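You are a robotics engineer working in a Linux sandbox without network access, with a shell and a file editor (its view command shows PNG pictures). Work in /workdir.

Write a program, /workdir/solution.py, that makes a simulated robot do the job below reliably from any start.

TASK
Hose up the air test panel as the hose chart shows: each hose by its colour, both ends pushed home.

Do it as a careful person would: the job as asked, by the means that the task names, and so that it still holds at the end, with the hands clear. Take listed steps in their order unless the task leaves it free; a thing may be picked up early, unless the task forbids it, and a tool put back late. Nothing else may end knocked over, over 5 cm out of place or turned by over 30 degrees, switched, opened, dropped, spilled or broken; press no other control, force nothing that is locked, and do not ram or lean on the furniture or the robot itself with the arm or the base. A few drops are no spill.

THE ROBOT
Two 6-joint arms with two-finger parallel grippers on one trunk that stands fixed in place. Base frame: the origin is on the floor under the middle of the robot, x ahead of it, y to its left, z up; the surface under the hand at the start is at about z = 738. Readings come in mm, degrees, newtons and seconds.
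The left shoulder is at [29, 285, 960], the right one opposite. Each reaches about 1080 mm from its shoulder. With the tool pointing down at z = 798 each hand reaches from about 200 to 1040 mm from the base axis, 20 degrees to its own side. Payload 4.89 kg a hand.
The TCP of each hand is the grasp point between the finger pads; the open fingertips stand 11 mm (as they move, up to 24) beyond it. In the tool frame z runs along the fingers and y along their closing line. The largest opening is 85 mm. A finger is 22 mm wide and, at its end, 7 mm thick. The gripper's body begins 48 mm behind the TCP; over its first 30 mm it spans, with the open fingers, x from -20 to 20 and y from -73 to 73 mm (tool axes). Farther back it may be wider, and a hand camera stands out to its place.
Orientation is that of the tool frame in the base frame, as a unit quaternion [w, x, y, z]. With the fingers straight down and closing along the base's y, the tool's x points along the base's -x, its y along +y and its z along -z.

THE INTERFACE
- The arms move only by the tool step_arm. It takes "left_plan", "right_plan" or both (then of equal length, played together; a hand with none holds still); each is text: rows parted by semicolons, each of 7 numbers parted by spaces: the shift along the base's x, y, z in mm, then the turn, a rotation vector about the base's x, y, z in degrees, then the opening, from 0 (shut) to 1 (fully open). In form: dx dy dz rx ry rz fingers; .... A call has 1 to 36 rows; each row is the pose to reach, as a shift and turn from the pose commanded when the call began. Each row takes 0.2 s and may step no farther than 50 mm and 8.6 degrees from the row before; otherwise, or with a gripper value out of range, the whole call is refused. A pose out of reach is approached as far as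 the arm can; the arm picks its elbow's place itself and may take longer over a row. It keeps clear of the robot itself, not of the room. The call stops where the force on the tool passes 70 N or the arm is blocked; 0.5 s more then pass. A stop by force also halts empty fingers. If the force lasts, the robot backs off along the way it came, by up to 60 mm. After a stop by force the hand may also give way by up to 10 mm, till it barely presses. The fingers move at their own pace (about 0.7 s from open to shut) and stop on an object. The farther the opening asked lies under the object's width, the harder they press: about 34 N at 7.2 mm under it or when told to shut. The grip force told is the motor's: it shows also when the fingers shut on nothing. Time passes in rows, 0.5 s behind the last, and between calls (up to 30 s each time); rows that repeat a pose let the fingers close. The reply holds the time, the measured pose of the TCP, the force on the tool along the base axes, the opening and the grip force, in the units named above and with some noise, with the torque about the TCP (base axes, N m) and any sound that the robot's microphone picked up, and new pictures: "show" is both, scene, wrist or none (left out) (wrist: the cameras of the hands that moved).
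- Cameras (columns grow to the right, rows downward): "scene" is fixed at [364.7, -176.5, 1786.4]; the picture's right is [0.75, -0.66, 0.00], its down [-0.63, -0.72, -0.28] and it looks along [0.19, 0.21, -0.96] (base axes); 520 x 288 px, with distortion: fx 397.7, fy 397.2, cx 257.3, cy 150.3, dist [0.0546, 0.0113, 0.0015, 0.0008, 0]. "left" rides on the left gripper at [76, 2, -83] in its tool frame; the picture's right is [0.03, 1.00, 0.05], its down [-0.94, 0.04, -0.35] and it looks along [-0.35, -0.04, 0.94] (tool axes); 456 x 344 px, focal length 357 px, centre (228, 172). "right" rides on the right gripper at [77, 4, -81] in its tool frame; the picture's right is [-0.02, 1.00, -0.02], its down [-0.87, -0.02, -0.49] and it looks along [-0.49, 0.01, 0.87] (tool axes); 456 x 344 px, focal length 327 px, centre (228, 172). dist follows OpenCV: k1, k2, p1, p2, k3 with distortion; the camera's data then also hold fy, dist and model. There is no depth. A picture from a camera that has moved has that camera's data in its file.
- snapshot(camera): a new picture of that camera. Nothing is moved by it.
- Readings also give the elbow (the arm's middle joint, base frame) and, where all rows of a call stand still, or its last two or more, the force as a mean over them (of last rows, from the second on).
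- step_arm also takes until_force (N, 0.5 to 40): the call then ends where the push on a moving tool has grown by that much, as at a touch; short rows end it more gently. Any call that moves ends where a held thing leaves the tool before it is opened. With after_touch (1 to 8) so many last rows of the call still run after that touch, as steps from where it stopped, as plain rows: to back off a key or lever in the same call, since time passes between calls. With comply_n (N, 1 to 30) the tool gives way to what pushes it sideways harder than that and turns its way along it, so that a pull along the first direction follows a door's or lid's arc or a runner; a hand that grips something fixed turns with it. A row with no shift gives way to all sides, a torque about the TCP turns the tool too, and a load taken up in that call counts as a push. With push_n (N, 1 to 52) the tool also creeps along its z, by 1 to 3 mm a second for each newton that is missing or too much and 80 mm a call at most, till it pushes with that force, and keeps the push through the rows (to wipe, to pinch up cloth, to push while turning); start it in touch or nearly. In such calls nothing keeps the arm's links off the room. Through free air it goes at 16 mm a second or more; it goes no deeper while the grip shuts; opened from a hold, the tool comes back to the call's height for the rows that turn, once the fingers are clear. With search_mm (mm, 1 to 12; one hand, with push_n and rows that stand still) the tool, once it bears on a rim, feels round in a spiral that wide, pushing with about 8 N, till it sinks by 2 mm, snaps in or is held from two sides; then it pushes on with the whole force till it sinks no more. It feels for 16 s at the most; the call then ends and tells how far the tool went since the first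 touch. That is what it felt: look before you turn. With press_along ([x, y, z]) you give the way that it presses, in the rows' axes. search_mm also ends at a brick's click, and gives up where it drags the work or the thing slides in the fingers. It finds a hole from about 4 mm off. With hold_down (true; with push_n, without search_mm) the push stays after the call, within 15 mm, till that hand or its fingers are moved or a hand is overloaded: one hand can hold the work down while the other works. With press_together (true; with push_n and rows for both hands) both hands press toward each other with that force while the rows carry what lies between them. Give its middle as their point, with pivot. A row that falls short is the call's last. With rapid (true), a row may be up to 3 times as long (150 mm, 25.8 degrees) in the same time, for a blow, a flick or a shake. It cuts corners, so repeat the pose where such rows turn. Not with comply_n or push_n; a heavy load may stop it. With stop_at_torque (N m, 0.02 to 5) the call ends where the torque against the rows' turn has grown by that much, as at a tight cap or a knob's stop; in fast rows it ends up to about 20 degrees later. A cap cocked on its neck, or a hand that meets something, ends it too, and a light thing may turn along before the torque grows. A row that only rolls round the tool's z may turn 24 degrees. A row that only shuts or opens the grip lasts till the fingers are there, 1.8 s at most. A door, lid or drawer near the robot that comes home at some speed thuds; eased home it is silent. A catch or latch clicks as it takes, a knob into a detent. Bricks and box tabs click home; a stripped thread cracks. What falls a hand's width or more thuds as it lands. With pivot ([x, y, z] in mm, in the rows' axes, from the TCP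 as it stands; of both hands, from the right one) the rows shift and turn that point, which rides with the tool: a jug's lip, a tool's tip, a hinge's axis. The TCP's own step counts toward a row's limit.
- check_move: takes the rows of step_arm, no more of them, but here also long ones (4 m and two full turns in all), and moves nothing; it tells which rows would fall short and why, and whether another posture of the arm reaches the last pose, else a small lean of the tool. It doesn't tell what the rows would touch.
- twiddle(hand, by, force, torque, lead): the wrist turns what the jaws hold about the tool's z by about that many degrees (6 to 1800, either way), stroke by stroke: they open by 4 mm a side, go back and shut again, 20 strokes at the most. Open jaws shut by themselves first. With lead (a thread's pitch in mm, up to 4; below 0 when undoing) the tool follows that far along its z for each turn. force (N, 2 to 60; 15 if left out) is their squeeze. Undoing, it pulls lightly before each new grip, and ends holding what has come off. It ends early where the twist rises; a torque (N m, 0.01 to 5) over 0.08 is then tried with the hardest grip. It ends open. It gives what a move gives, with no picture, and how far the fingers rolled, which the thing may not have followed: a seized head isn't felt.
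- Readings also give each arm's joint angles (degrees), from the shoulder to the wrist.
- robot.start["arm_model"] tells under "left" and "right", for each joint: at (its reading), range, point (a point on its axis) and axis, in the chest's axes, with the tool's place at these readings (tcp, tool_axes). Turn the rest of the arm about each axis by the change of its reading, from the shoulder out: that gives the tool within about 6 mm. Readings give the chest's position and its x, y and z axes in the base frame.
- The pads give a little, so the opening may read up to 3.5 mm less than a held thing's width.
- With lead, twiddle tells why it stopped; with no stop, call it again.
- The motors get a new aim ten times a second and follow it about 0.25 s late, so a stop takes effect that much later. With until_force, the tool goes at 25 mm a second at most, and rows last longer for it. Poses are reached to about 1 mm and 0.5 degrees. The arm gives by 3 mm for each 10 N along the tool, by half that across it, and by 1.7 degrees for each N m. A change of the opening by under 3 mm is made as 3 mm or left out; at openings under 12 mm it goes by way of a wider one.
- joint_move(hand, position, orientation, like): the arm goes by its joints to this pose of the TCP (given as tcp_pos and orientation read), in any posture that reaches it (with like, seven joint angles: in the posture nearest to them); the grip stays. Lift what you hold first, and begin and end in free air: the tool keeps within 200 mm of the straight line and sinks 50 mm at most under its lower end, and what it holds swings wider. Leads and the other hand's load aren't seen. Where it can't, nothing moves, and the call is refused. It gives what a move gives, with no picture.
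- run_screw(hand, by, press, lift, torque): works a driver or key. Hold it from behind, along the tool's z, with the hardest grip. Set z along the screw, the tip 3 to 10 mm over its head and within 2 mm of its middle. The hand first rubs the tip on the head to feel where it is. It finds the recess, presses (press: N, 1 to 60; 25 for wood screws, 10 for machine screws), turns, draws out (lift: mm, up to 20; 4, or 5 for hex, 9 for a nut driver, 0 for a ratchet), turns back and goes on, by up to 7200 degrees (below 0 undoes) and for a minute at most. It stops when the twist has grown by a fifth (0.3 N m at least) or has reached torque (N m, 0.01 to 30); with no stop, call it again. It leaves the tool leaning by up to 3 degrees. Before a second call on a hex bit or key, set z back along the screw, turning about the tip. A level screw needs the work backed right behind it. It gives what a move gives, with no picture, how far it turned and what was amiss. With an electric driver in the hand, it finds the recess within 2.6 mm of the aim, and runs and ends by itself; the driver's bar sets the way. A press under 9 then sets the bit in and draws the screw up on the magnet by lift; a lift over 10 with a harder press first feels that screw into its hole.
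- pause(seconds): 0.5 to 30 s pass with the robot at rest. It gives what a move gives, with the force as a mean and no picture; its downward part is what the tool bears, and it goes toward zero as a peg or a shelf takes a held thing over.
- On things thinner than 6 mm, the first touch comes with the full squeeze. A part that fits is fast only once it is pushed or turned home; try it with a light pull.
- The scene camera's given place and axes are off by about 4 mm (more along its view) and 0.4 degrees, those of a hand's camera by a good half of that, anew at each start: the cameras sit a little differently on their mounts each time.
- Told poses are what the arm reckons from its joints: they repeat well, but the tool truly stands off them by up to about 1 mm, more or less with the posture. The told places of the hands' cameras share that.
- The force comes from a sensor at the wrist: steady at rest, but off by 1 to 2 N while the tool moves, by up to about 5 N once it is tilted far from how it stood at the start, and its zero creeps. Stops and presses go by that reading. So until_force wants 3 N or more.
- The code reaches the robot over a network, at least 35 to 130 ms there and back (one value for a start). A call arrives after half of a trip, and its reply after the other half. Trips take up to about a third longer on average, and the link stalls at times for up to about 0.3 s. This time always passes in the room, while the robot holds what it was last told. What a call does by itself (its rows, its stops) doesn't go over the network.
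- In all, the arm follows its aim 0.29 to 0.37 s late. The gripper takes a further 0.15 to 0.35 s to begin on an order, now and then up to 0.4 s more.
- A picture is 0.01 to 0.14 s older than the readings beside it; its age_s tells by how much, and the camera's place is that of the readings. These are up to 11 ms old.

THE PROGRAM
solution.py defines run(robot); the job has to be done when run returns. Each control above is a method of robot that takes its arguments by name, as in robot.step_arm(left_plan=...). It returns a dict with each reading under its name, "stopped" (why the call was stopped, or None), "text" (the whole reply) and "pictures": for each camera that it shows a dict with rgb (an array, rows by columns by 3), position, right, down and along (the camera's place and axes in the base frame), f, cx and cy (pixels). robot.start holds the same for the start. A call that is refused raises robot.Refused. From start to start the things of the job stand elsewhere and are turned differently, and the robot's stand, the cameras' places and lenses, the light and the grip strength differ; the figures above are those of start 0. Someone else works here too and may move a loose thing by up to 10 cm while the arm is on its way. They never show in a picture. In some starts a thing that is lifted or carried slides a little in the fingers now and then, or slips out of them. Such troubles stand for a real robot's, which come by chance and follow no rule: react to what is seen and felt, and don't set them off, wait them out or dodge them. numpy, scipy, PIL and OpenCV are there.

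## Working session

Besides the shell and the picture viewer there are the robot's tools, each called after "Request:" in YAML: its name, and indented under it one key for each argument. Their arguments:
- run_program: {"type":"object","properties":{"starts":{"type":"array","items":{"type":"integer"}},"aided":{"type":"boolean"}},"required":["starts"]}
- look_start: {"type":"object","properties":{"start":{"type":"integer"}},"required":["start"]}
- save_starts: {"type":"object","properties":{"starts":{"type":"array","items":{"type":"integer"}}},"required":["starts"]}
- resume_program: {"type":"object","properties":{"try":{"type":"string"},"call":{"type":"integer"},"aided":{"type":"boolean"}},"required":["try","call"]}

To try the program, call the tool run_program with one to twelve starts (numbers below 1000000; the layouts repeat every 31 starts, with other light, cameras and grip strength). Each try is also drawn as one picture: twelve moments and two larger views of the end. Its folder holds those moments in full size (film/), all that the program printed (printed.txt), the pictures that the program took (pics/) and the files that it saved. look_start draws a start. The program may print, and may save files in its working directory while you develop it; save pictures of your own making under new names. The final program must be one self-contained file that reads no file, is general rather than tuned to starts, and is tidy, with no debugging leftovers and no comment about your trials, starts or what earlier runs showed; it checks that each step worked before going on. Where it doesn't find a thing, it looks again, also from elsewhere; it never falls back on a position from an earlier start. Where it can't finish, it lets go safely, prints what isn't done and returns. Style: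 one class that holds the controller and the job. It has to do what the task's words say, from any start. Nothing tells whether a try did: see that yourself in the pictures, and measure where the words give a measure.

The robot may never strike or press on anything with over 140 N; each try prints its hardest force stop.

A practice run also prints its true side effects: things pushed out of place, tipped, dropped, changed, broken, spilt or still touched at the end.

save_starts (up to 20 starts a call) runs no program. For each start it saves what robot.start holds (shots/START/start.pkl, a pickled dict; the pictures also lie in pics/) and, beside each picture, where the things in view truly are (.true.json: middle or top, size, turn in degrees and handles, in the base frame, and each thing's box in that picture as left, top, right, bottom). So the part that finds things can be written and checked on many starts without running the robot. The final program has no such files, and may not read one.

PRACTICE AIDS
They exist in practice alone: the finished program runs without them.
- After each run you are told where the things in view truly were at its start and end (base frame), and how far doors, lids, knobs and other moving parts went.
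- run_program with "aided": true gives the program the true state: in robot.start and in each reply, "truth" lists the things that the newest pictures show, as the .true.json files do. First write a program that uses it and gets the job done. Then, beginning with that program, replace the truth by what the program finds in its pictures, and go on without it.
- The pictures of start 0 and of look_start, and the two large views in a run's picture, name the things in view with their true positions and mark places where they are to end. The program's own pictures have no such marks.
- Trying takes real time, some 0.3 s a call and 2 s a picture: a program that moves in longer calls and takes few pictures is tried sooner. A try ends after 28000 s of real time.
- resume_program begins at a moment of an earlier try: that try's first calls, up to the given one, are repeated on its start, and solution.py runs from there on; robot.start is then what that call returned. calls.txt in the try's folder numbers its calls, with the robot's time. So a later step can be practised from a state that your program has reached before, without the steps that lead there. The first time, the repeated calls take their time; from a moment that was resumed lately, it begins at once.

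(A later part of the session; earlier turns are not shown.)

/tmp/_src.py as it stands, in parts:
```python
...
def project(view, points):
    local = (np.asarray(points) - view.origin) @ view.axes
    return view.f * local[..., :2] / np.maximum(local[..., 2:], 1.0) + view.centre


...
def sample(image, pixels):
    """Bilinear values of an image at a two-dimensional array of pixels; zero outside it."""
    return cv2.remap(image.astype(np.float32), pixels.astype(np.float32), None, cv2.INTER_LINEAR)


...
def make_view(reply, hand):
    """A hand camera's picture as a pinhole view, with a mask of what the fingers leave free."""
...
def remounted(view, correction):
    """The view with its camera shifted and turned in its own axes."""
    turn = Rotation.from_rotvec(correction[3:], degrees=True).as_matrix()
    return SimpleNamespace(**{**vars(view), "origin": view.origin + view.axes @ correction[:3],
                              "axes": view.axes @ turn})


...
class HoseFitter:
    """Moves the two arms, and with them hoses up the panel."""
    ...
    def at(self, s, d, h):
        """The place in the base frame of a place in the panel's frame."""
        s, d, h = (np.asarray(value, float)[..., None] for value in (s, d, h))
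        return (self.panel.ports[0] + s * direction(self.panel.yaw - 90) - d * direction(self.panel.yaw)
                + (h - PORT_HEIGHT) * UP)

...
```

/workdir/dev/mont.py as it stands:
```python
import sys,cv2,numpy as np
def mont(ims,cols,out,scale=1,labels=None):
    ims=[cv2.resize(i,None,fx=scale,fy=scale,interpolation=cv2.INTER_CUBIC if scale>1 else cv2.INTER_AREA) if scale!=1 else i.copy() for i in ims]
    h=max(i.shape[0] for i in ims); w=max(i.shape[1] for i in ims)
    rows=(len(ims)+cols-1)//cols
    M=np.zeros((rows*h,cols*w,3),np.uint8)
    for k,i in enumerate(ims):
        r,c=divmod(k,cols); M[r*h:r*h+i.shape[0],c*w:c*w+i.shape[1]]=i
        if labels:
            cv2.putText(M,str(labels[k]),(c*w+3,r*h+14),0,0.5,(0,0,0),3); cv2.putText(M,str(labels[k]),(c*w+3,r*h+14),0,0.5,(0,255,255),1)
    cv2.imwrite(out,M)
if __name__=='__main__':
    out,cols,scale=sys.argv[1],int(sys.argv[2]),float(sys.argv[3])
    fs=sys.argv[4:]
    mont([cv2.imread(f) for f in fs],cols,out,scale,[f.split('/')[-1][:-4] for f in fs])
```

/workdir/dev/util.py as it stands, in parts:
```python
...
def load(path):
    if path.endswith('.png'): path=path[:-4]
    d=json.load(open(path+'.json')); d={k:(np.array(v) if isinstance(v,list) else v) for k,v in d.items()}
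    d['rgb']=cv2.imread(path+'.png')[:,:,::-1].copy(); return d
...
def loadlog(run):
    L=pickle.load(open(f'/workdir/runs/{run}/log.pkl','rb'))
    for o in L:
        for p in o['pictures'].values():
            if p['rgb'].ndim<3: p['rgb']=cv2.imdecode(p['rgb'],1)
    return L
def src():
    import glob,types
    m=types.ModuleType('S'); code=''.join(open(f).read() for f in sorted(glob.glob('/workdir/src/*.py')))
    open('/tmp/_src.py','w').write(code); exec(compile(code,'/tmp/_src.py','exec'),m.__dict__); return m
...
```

View /workdir/dev/a.png

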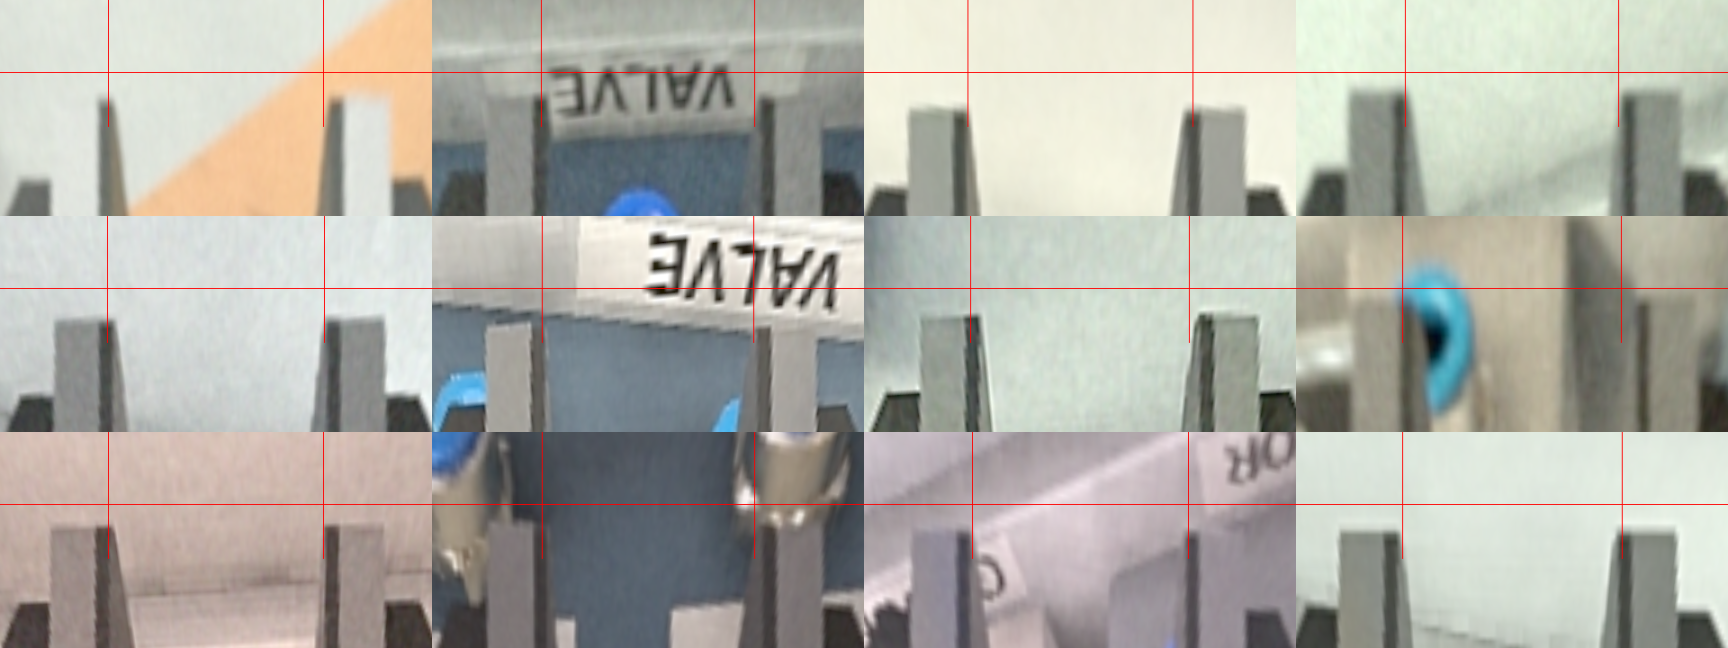

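View /workdir/dev/b.png

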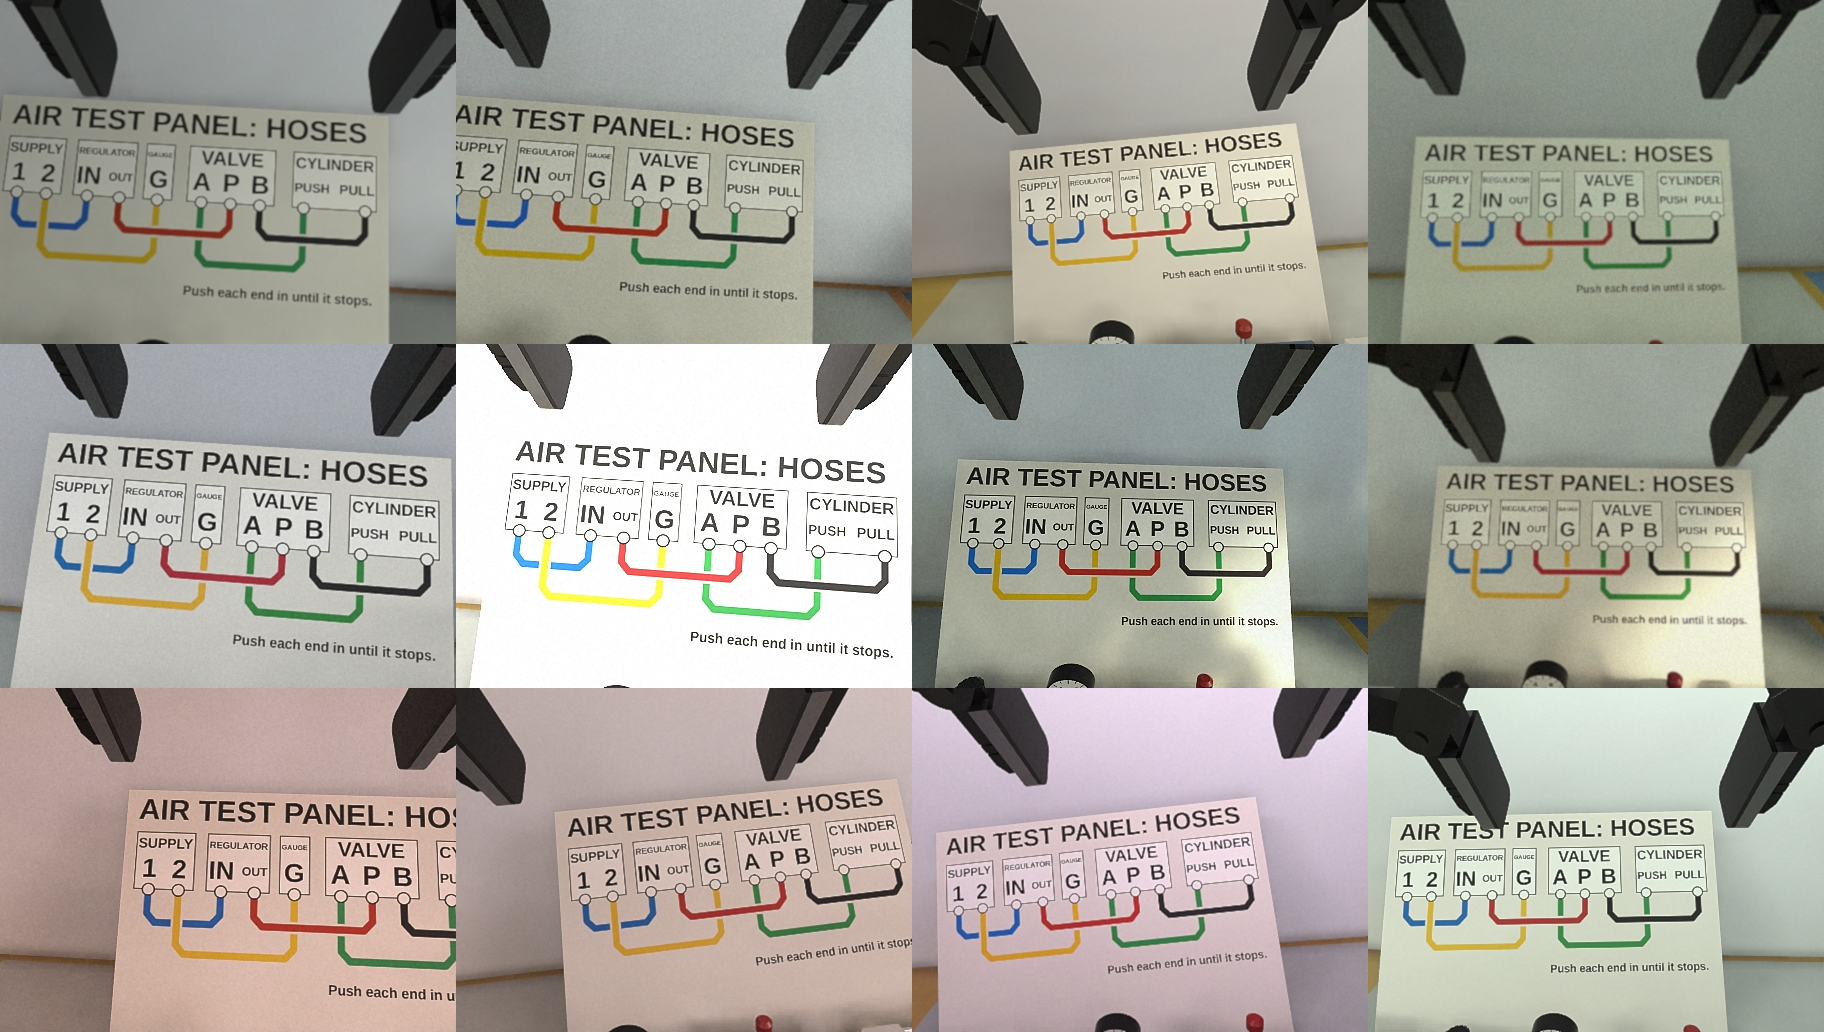

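```bash
cd /workdir && cat > src/d_colour.py << 'EOF'

# ---------------------------------------------------------------------------- seeing hoses and chart

HUES = {"red": (-25, 18), "yellow": (33, 68), "green": (100, 170), "blue": (190, 245)}
COLOURS = (*HUES, "black")


def balanced(rgb, valid):
    """The picture with its prevailing grey made neutral."""
    pixels = rgb[valid]
    tint = np.ptp(pixels, axis=1) / (pixels.max(axis=1) + 1)
    grey = np.median(pixels[tint <= max(0.3, np.percentile(tint, 20))], axis=0) + 1
    return (rgb * (grey.mean() / grey)).astype(np.float32)


def colour_masks(rgb, ground):
    """For each hose colour, where a balanced picture shows it; ground is the background's brightness."""
    hue, saturation, value = cv2.split(cv2.cvtColor(rgb, cv2.COLOR_RGB2HSV))
    vivid = (saturation > 0.4) & (saturation * value > 0.12 * ground)
    masks = {colour: vivid & ((hue - low) % 360 < high - low) for colour, (low, high) in HUES.items()}
    masks["black"] = (value < 0.5 * ground) & (saturation * value < 0.1 * ground)
    return masks

EOF
cd dev; cat > t5.py << 'EOF'
from util import *
from mont import mont
S=src()
COL={'red':(0,0,255),'yellow':(0,255,255),'green':(0,200,0),'blue':(255,0,0),'black':(0,0,0)}
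ims=[]
for i in [1,2,4,6,9,11]:
    L=loadlog(f'009_start{i}'); P=pickle.load(open(f'../runs/009_start{i}/panel.pkl','rb'))
    J=S.HoseFitter(S.SimpleNamespace(start=L[0])); J.panel=S.SimpleNamespace(**P)
    two=[k for k,o in enumerate(L) if len(o['pictures'])==2]
    D,Sg=np.mgrid[-10:490,-220:740]; W=J.at(Sg,D,6)
    best=np.zeros(D.shape); M=np.zeros(D.shape+(3,),'f4')
    for k in two[1:3]:
        for h in S.HANDS:
            v=S.remounted(S.make_view(L[k],h),P['mount'][h]); px=S.project(v,W)
            im=S.sample(v.rgb,px); ok=S.sample(v.free,px)>0.999
            mat=ok&(Sg>-40)&(Sg<620)&(D>10)
            im=S.balanced(im,mat); im*=128/np.median(im[mat])
            q=ok/np.linalg.norm(W-v.origin,axis=-1)
            M[q>best]=im[q>best]; best=np.maximum(best,q)
    g=cv2.medianBlur(np.where(best>0,M.max(2),128).clip(0,255).astype('u1'),61).astype('f4')
    ms=S.colour_masks(cv2.GaussianBlur(M,(0,0),0.7),g)
    o=np.full(M.shape,200,'u1')
    for c,m in ms.items(): o[m&(best>0)]=COL[c]
    ims+=[M.clip(0,255).astype('u1')[:,:,::-1],o]
mont(ims,4,'a.png',0.5); mont([i[:260] for i in ims],2,'b.png',1)
EOF
python3 t5.py
```

```text
(no output)
```

View /workdir/dev/a.png

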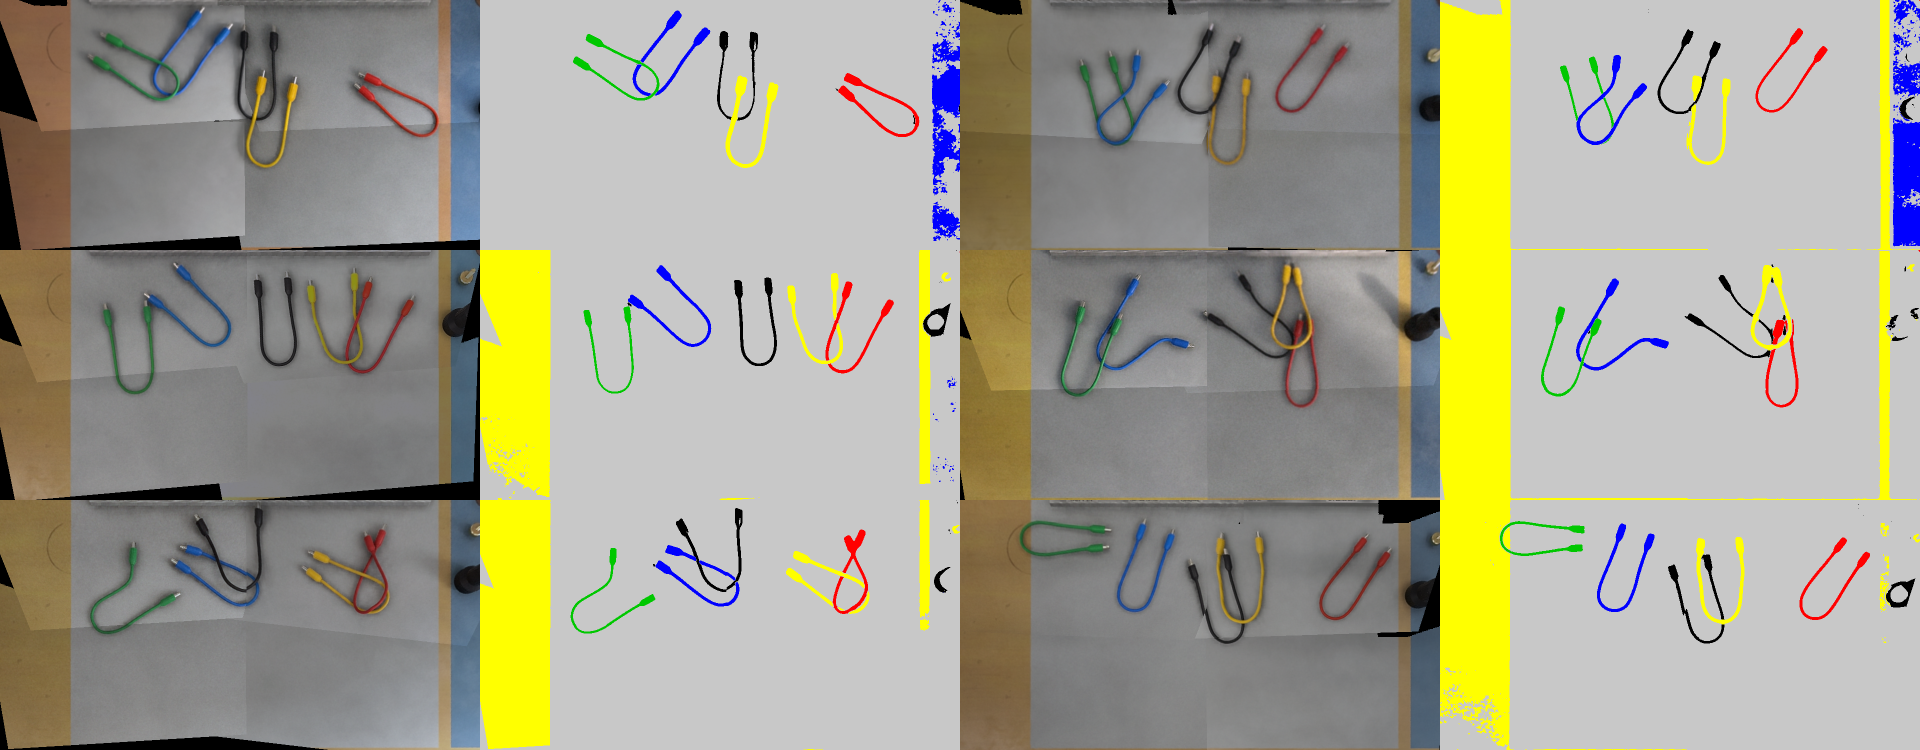

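View /workdir/dev/b.png

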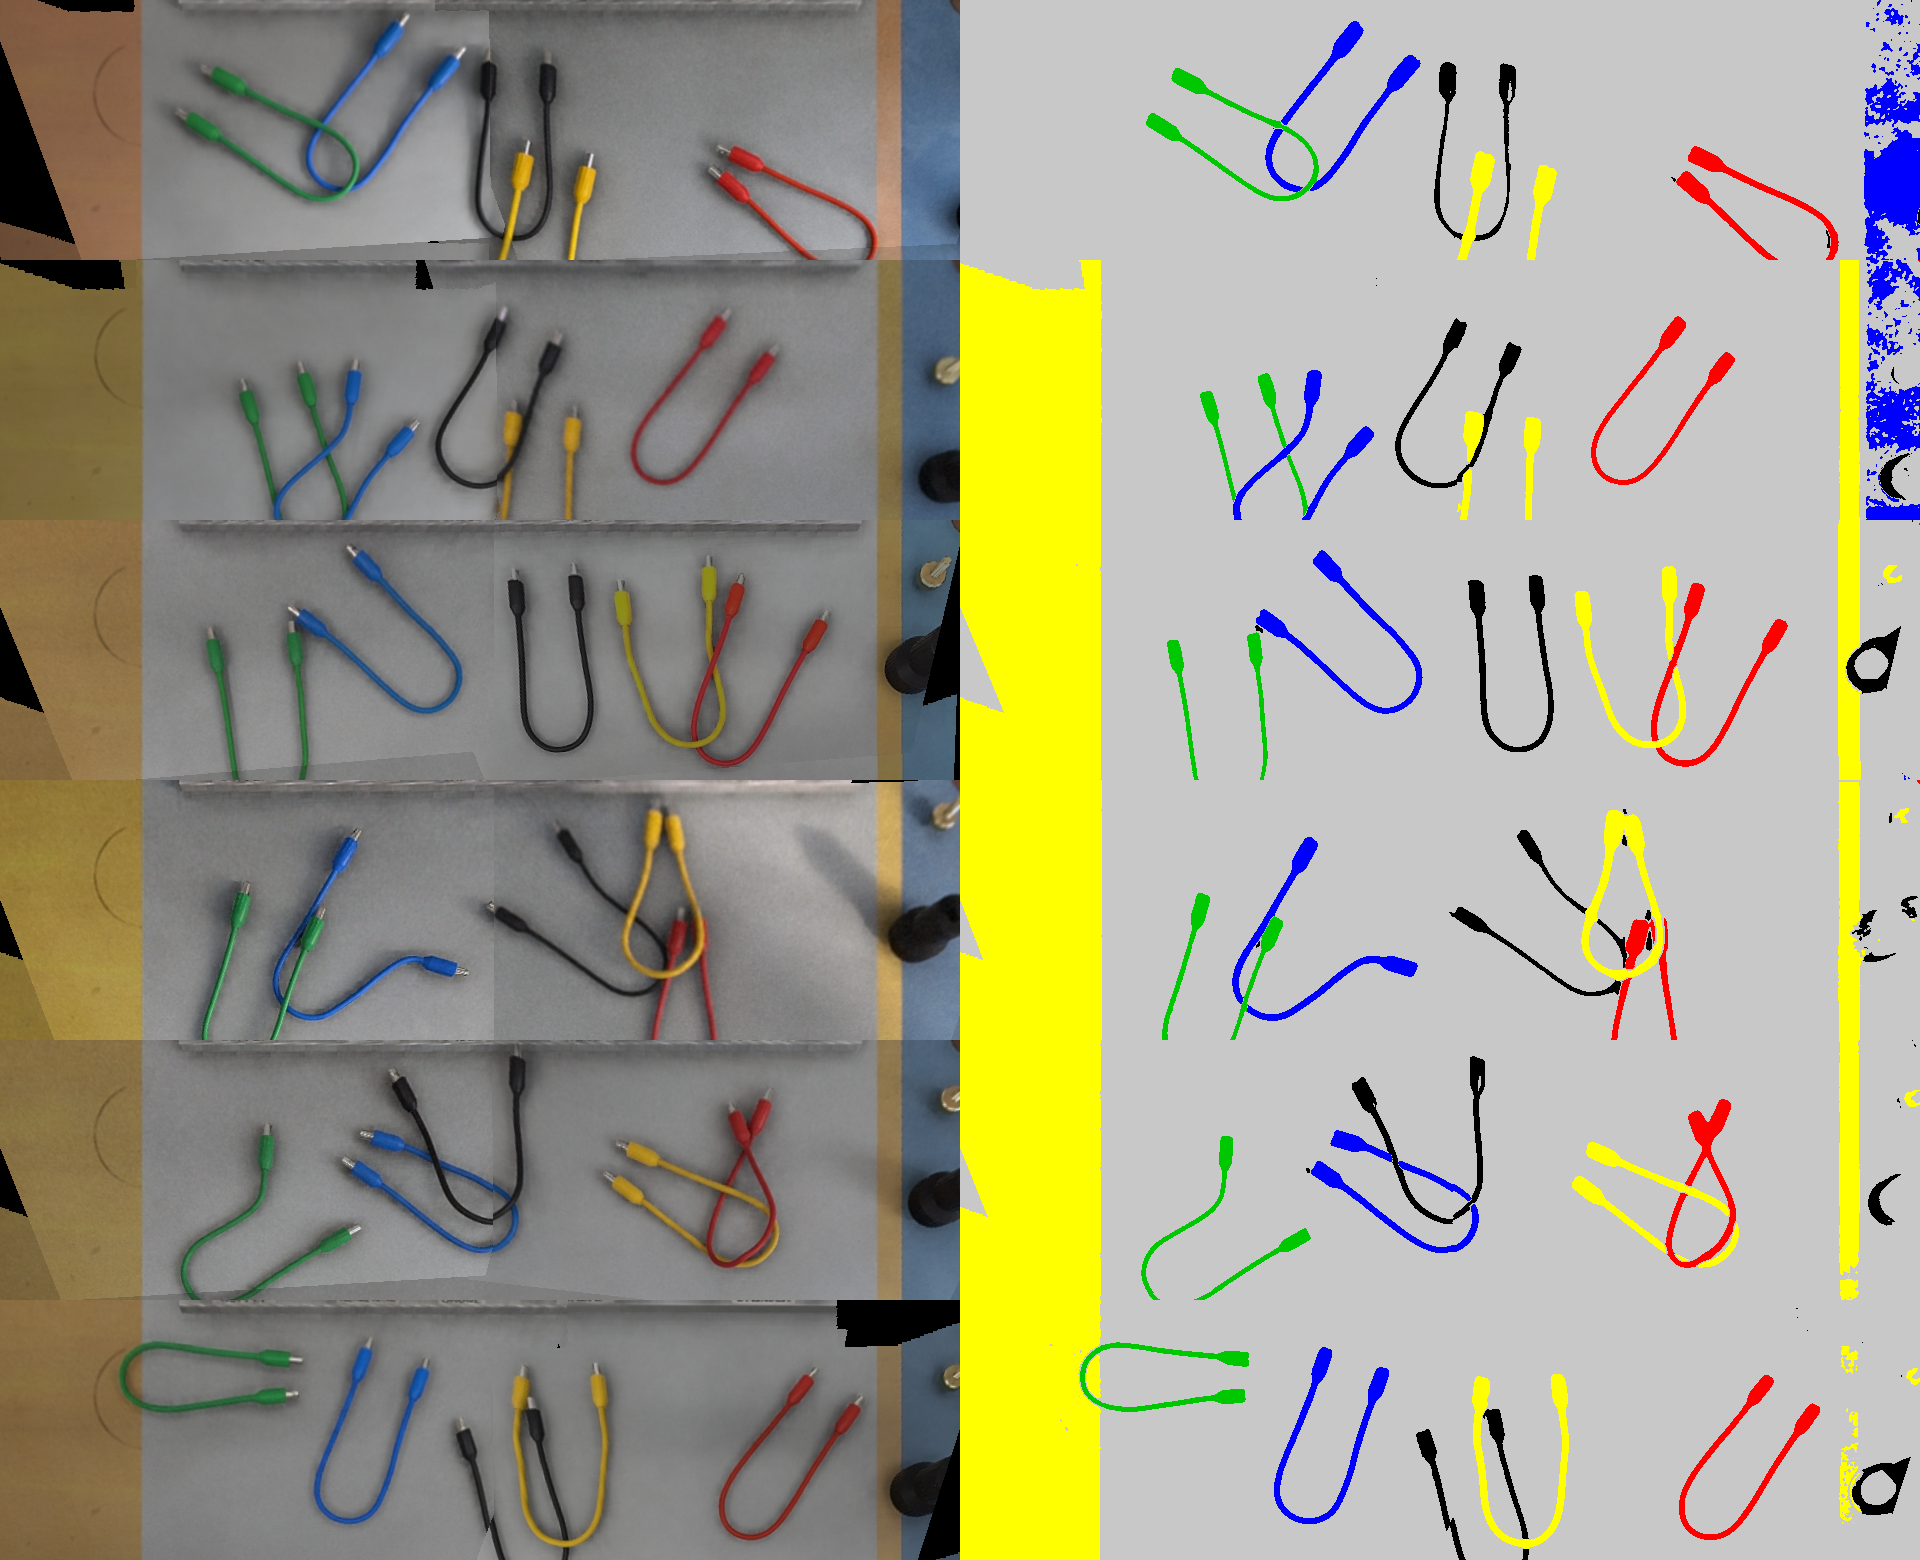

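```bash
cd /workdir && ls src dev runs && cat src/a_head.py src/b_geom.py src/c_panel.py src/d_colour.py
```

```text
dev:
a.png
b.png
base.py
build.sh
c.png
hooks.py
mont.py
run_collect.py
s0.png
scenes.png
t1.py
t2.py
t3.py
t4.py
t5.py
util.py
wr.png

runs:
002_start1
003_start0
004_start0
005_start0
006_start0
006_start1
006_start10
006_start11
006_start2
006_start3
006_start4
006_start5
006_start6
006_start7
006_start8
006_start9
007_start0
008_start0
009_start1
009_start11
009_start2
009_start4
009_start6
009_start9

src:
a_head.py
b_geom.py
c_panel.py
d_colour.py
m_motion.py
"""Hose up the air test panel as its chart shows.

Lengths are in mm, angles in degrees, forces in N. Places on the bench are given in the panel's
frame: s runs along the row of ports from the left one, d from the ports toward the robot, and
h up from the bench.
"""
from types import SimpleNamespace

import cv2
import numpy as np
from scipy import ndimage
from scipy.optimize import least_squares
from scipy.spatial import cKDTree
from scipy.spatial.transform import Rotation

HANDS = ("left", "right")
SIDE = {"left": 1, "right": -1}
OTHER = {"left": "right", "right": "left"}
UP = np.array([0.0, 0.0, 1.0])
FULL_OPENING = 85.0
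FINGERTIP = 24.3            # beyond the TCP, with the jaws nearly shut

# The panel's design; its place and its exact measures are taken from the pictures.
PORT_PATTERN = np.array([0, 50, 120, 175, 240, 315, 365, 415, 490, 595], float)
PORT_HEIGHT = 45.0
COLLAR_DEPTH = 1.2          # from a collar's face to its middle
NOMINAL_BENCH = 738.0


# ---------------------------------------------------------------------------- geometry

def unit(vector):
    return vector / np.linalg.norm(vector, axis=-1, keepdims=True)


def direction(yaw, rise=0.0):
    yaw, rise = np.radians([yaw, rise])
    return np.array([np.cos(yaw) * np.cos(rise), np.sin(yaw) * np.cos(rise), np.sin(rise)])


def attitude(yaw, pitch, roll=0.0):
    """Tool axes with the fingers down, leaning ahead by pitch and sideways by roll."""
    return Rotation.from_euler("ZXY", [yaw, roll, 180 - pitch], degrees=True)


def project(view, points):
    local = (np.asarray(points) - view.origin) @ view.axes
    return view.f * local[..., :2] / np.maximum(local[..., 2:], 1.0) + view.centre


def cast(view, pixels, z):
    """Where the rays through these pixels meet the level plane at height z."""
    flat = (np.asarray(pixels, float) - view.centre) / view.f
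    rays = np.concatenate([flat, np.ones_like(flat[..., :1])], -1) @ view.axes.T
    return view.origin + rays * (z - view.origin[2]) / np.minimum(rays[..., 2:], -1e-3)


def sample(image, pixels):
    """Bilinear values of an image at a two-dimensional array of pixels; zero outside it."""
    return cv2.remap(image.astype(np.float32), pixels.astype(np.float32), None, cv2.INTER_LINEAR)


def box_corners(xs, ys, zs):
    return np.array(np.meshgrid(xs, ys, zs), float).reshape(3, -1).T


def make_view(reply, hand):
    """A hand camera's picture as a pinhole view, with a mask of what the fingers leave free."""
    picture = reply["pictures"][hand]
    rgb, f = np.asarray(picture["rgb"]), picture["f"]
    cx, cy = picture["cx"], picture["cy"]
    if picture.get("dist") is not None:
        lens = np.array([[f, 0, cx], [0, picture.get("fy", f), cy], [0, 0, 1]])
        pinhole = np.array([[f, 0, cx], [0, f, cy], [0, 0, 1]])
        rgb = cv2.undistort(rgb, lens, np.asarray(picture["dist"], float), None, pinhole)
    view = SimpleNamespace(
        hand=hand, rgb=rgb.astype(np.float32), f=f, centre=np.array([cx, cy]) - 0.5,
        origin=np.array(picture["position"], float),
        axes=np.array([picture["right"], picture["down"], picture["along"]], float).T)
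    tcp, turn = pose_of(reply, hand)
    half = reply[hand + "_gripper_width"] / 2
    tip = FINGERTIP + 4 - 11 * (2 * half / FULL_OPENING) ** 2
    finger = np.vstack([box_corners([-14, 14], [half - 4, half + 12], [-15, tip]),
                        box_corners([-22, 22], [half - 10, half + 42], [-60, tip - 42])])
    view.free = np.ones(rgb.shape[:2], np.uint8)
    for side in (1, -1):
        outline = project(view, tcp + turn.apply(finger * [1, side, 1]))
        cv2.fillConvexPoly(view.free, cv2.convexHull(outline.astype(np.int32)), 0)
    return view


def remounted(view, correction):
    """The view with its camera shifted and turned in its own axes."""
    turn = Rotation.from_rotvec(correction[3:], degrees=True).as_matrix()
    return SimpleNamespace(**{**vars(view), "origin": view.origin + view.axes @ correction[:3],
                              "axes": view.axes @ turn})


def pose_of(reply, hand):
    return (np.array(reply[hand + "_tcp_pos"], float),
            Rotation.from_quat(np.roll(reply[hand + "_orientation"], -1)))


# ---------------------------------------------------------------------------- seeing the panel

def blueness(rgb):
    return rgb[..., 2] - 0.7 * rgb[..., 0] - 0.3 * rgb[..., 1]


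def blue_dots(view, z):
    """Small round blue spots, cast on the plane at height z."""
    blue = blueness(view.rgb)
    core = cv2.GaussianBlur(blue, (0, 0), 2.0)
    radius = np.hypot(*np.mgrid[-11:12, -11:12])
    around = ndimage.maximum_filter(cv2.GaussianBlur(blue, (0, 0), 1.5), footprint=abs(radius - 10) < 0.7)
    peaks = (core == ndimage.maximum_filter(core, 13)) & (core - around > 5) & (view.free > 0)
    return cast(view, np.argwhere(peaks)[:, ::-1], z)


def match_port_row(dots):
    """The first port's place and the step per mm along the row that fit most dots, or None."""
    if len(dots) < 2:
        return None
    dots = dots[:, :2]
    tree = cKDTree(dots)
    first, second = np.triu_indices(len(PORT_PATTERN), 3)
    spans = PORT_PATTERN[second] - PORT_PATTERN[first]
    best, best_score = None, 6.0
    for a in dots:
        for b in dots[(a[1] - dots[:, 1]) > 1.5 * abs(a[0] - dots[:, 0]) + 100]:
            for k in np.flatnonzero(abs(np.linalg.norm(b - a) / spans - 1) < 0.1):
                row = a + np.outer(PORT_PATTERN - PORT_PATTERN[first[k]], (b - a) / spans[k])
                gaps, nearest = tree.query(row)
                score = np.exp(-(gaps / 10) ** 2).sum()
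                if score > best_score:
                    best, best_score = (gaps < 12, nearest), score
    if best is None:
        return None
    step, origin = np.polyfit(PORT_PATTERN[best[0]], dots[best[1][best[0]]], 1)
    return origin, step


def find_collar(view, guess, across, reach):
    """The pixel of the blue collar within reach of guess, or None; across lies along the row."""
    cell = 0.25
    ticks = np.arange(-10 - reach, 10 + reach + cell / 2, cell)
    pixels = project(view, guess + ticks[None, :, None] * across + ticks[:, None, None] * UP)
    radius = np.hypot(*np.mgrid[-40:41, -40:41]) * cell
    ring = cv2.GaussianBlur(((radius > 3.9) & (radius < 7.4)).astype(np.float32), (0, 0), 2.5)
    match = cv2.matchTemplate(sample(blueness(view.rgb), pixels), ring, cv2.TM_CCOEFF_NORMED)
    row, col = np.unravel_index(match.argmax(), match.shape)
    inside = 0 < min(row, col) and max(row, col) < len(match) - 1
    if not inside or match[row, col] < 0.6 or sample(view.free, pixels)[row:row + 81, col:col + 81].min() < 1:
        return None
    shift = [(line[0] - line[2]) / (2 * (line[0] - 2 * line[1] + line[2]) - 1e-9)
             for line in (match[row, col - 1:col + 2], match[row - 1:row + 2, col])]
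    offset = (np.array([col, row]) + shift) * cell - reach
    return project(view, guess + offset[0] * across + offset[1] * UP)


def adjust_panel(sightings, origin, yaw, spacing):
    """Fit the row of ports, each camera's mount and each arm's small offset to the sightings."""
    def unpack(x):
        along = np.r_[0, spacing[1:] + x[4:13]]
        ports = origin + x[:3] + np.outer(along, direction(yaw + x[3] - 90))
        return SimpleNamespace(ports=ports, yaw=yaw + x[3], spacing=along,
                               mount={"left": x[13:19], "right": x[19:25]},
                               offset={"left": x[25:28], "right": -x[25:28]})

    def residuals(x):
        fit = unpack(x)
        errors = [(project(remounted(view, fit.mount[view.hand]), fit.ports[ports] + fit.offset[view.hand])
                   - pixels).ravel() / 0.4 for view, ports, pixels in sightings]
        doubt = np.r_[[30] * 9, [2.0] * 3, [0.3] * 3, [2.0] * 3, [0.3] * 3, [0.7] * 3]
        return np.concatenate(errors + [x[4:] / doubt])

    solution = least_squares(residuals, np.zeros(28), loss="soft_l1", f_scale=2.0)
    fit = unpack(solution.x)
    fit.error = 0.4 * np.percentile(abs(solution.fun[:-24]), 80)
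    return fit


# ---------------------------------------------------------------------------- seeing hoses and chart

HUES = {"red": (-25, 18), "yellow": (33, 68), "green": (100, 170), "blue": (190, 245)}
COLOURS = (*HUES, "black")


def balanced(rgb, valid):
    """The picture with its prevailing grey made neutral."""
    pixels = rgb[valid]
    tint = np.ptp(pixels, axis=1) / (pixels.max(axis=1) + 1)
    grey = np.median(pixels[tint <= max(0.3, np.percentile(tint, 20))], axis=0) + 1
    return (rgb * (grey.mean() / grey)).astype(np.float32)


def colour_masks(rgb, ground):
    """For each hose colour, where a balanced picture shows it; ground is the background's brightness."""
    hue, saturation, value = cv2.split(cv2.cvtColor(rgb, cv2.COLOR_RGB2HSV))
    vivid = (saturation > 0.4) & (saturation * value > 0.12 * ground)
    masks = {colour: vivid & ((hue - low) % 360 < high - low) for colour, (low, high) in HUES.items()}
    masks["black"] = (value < 0.5 * ground) & (saturation * value < 0.1 * ground)
    return masks
```

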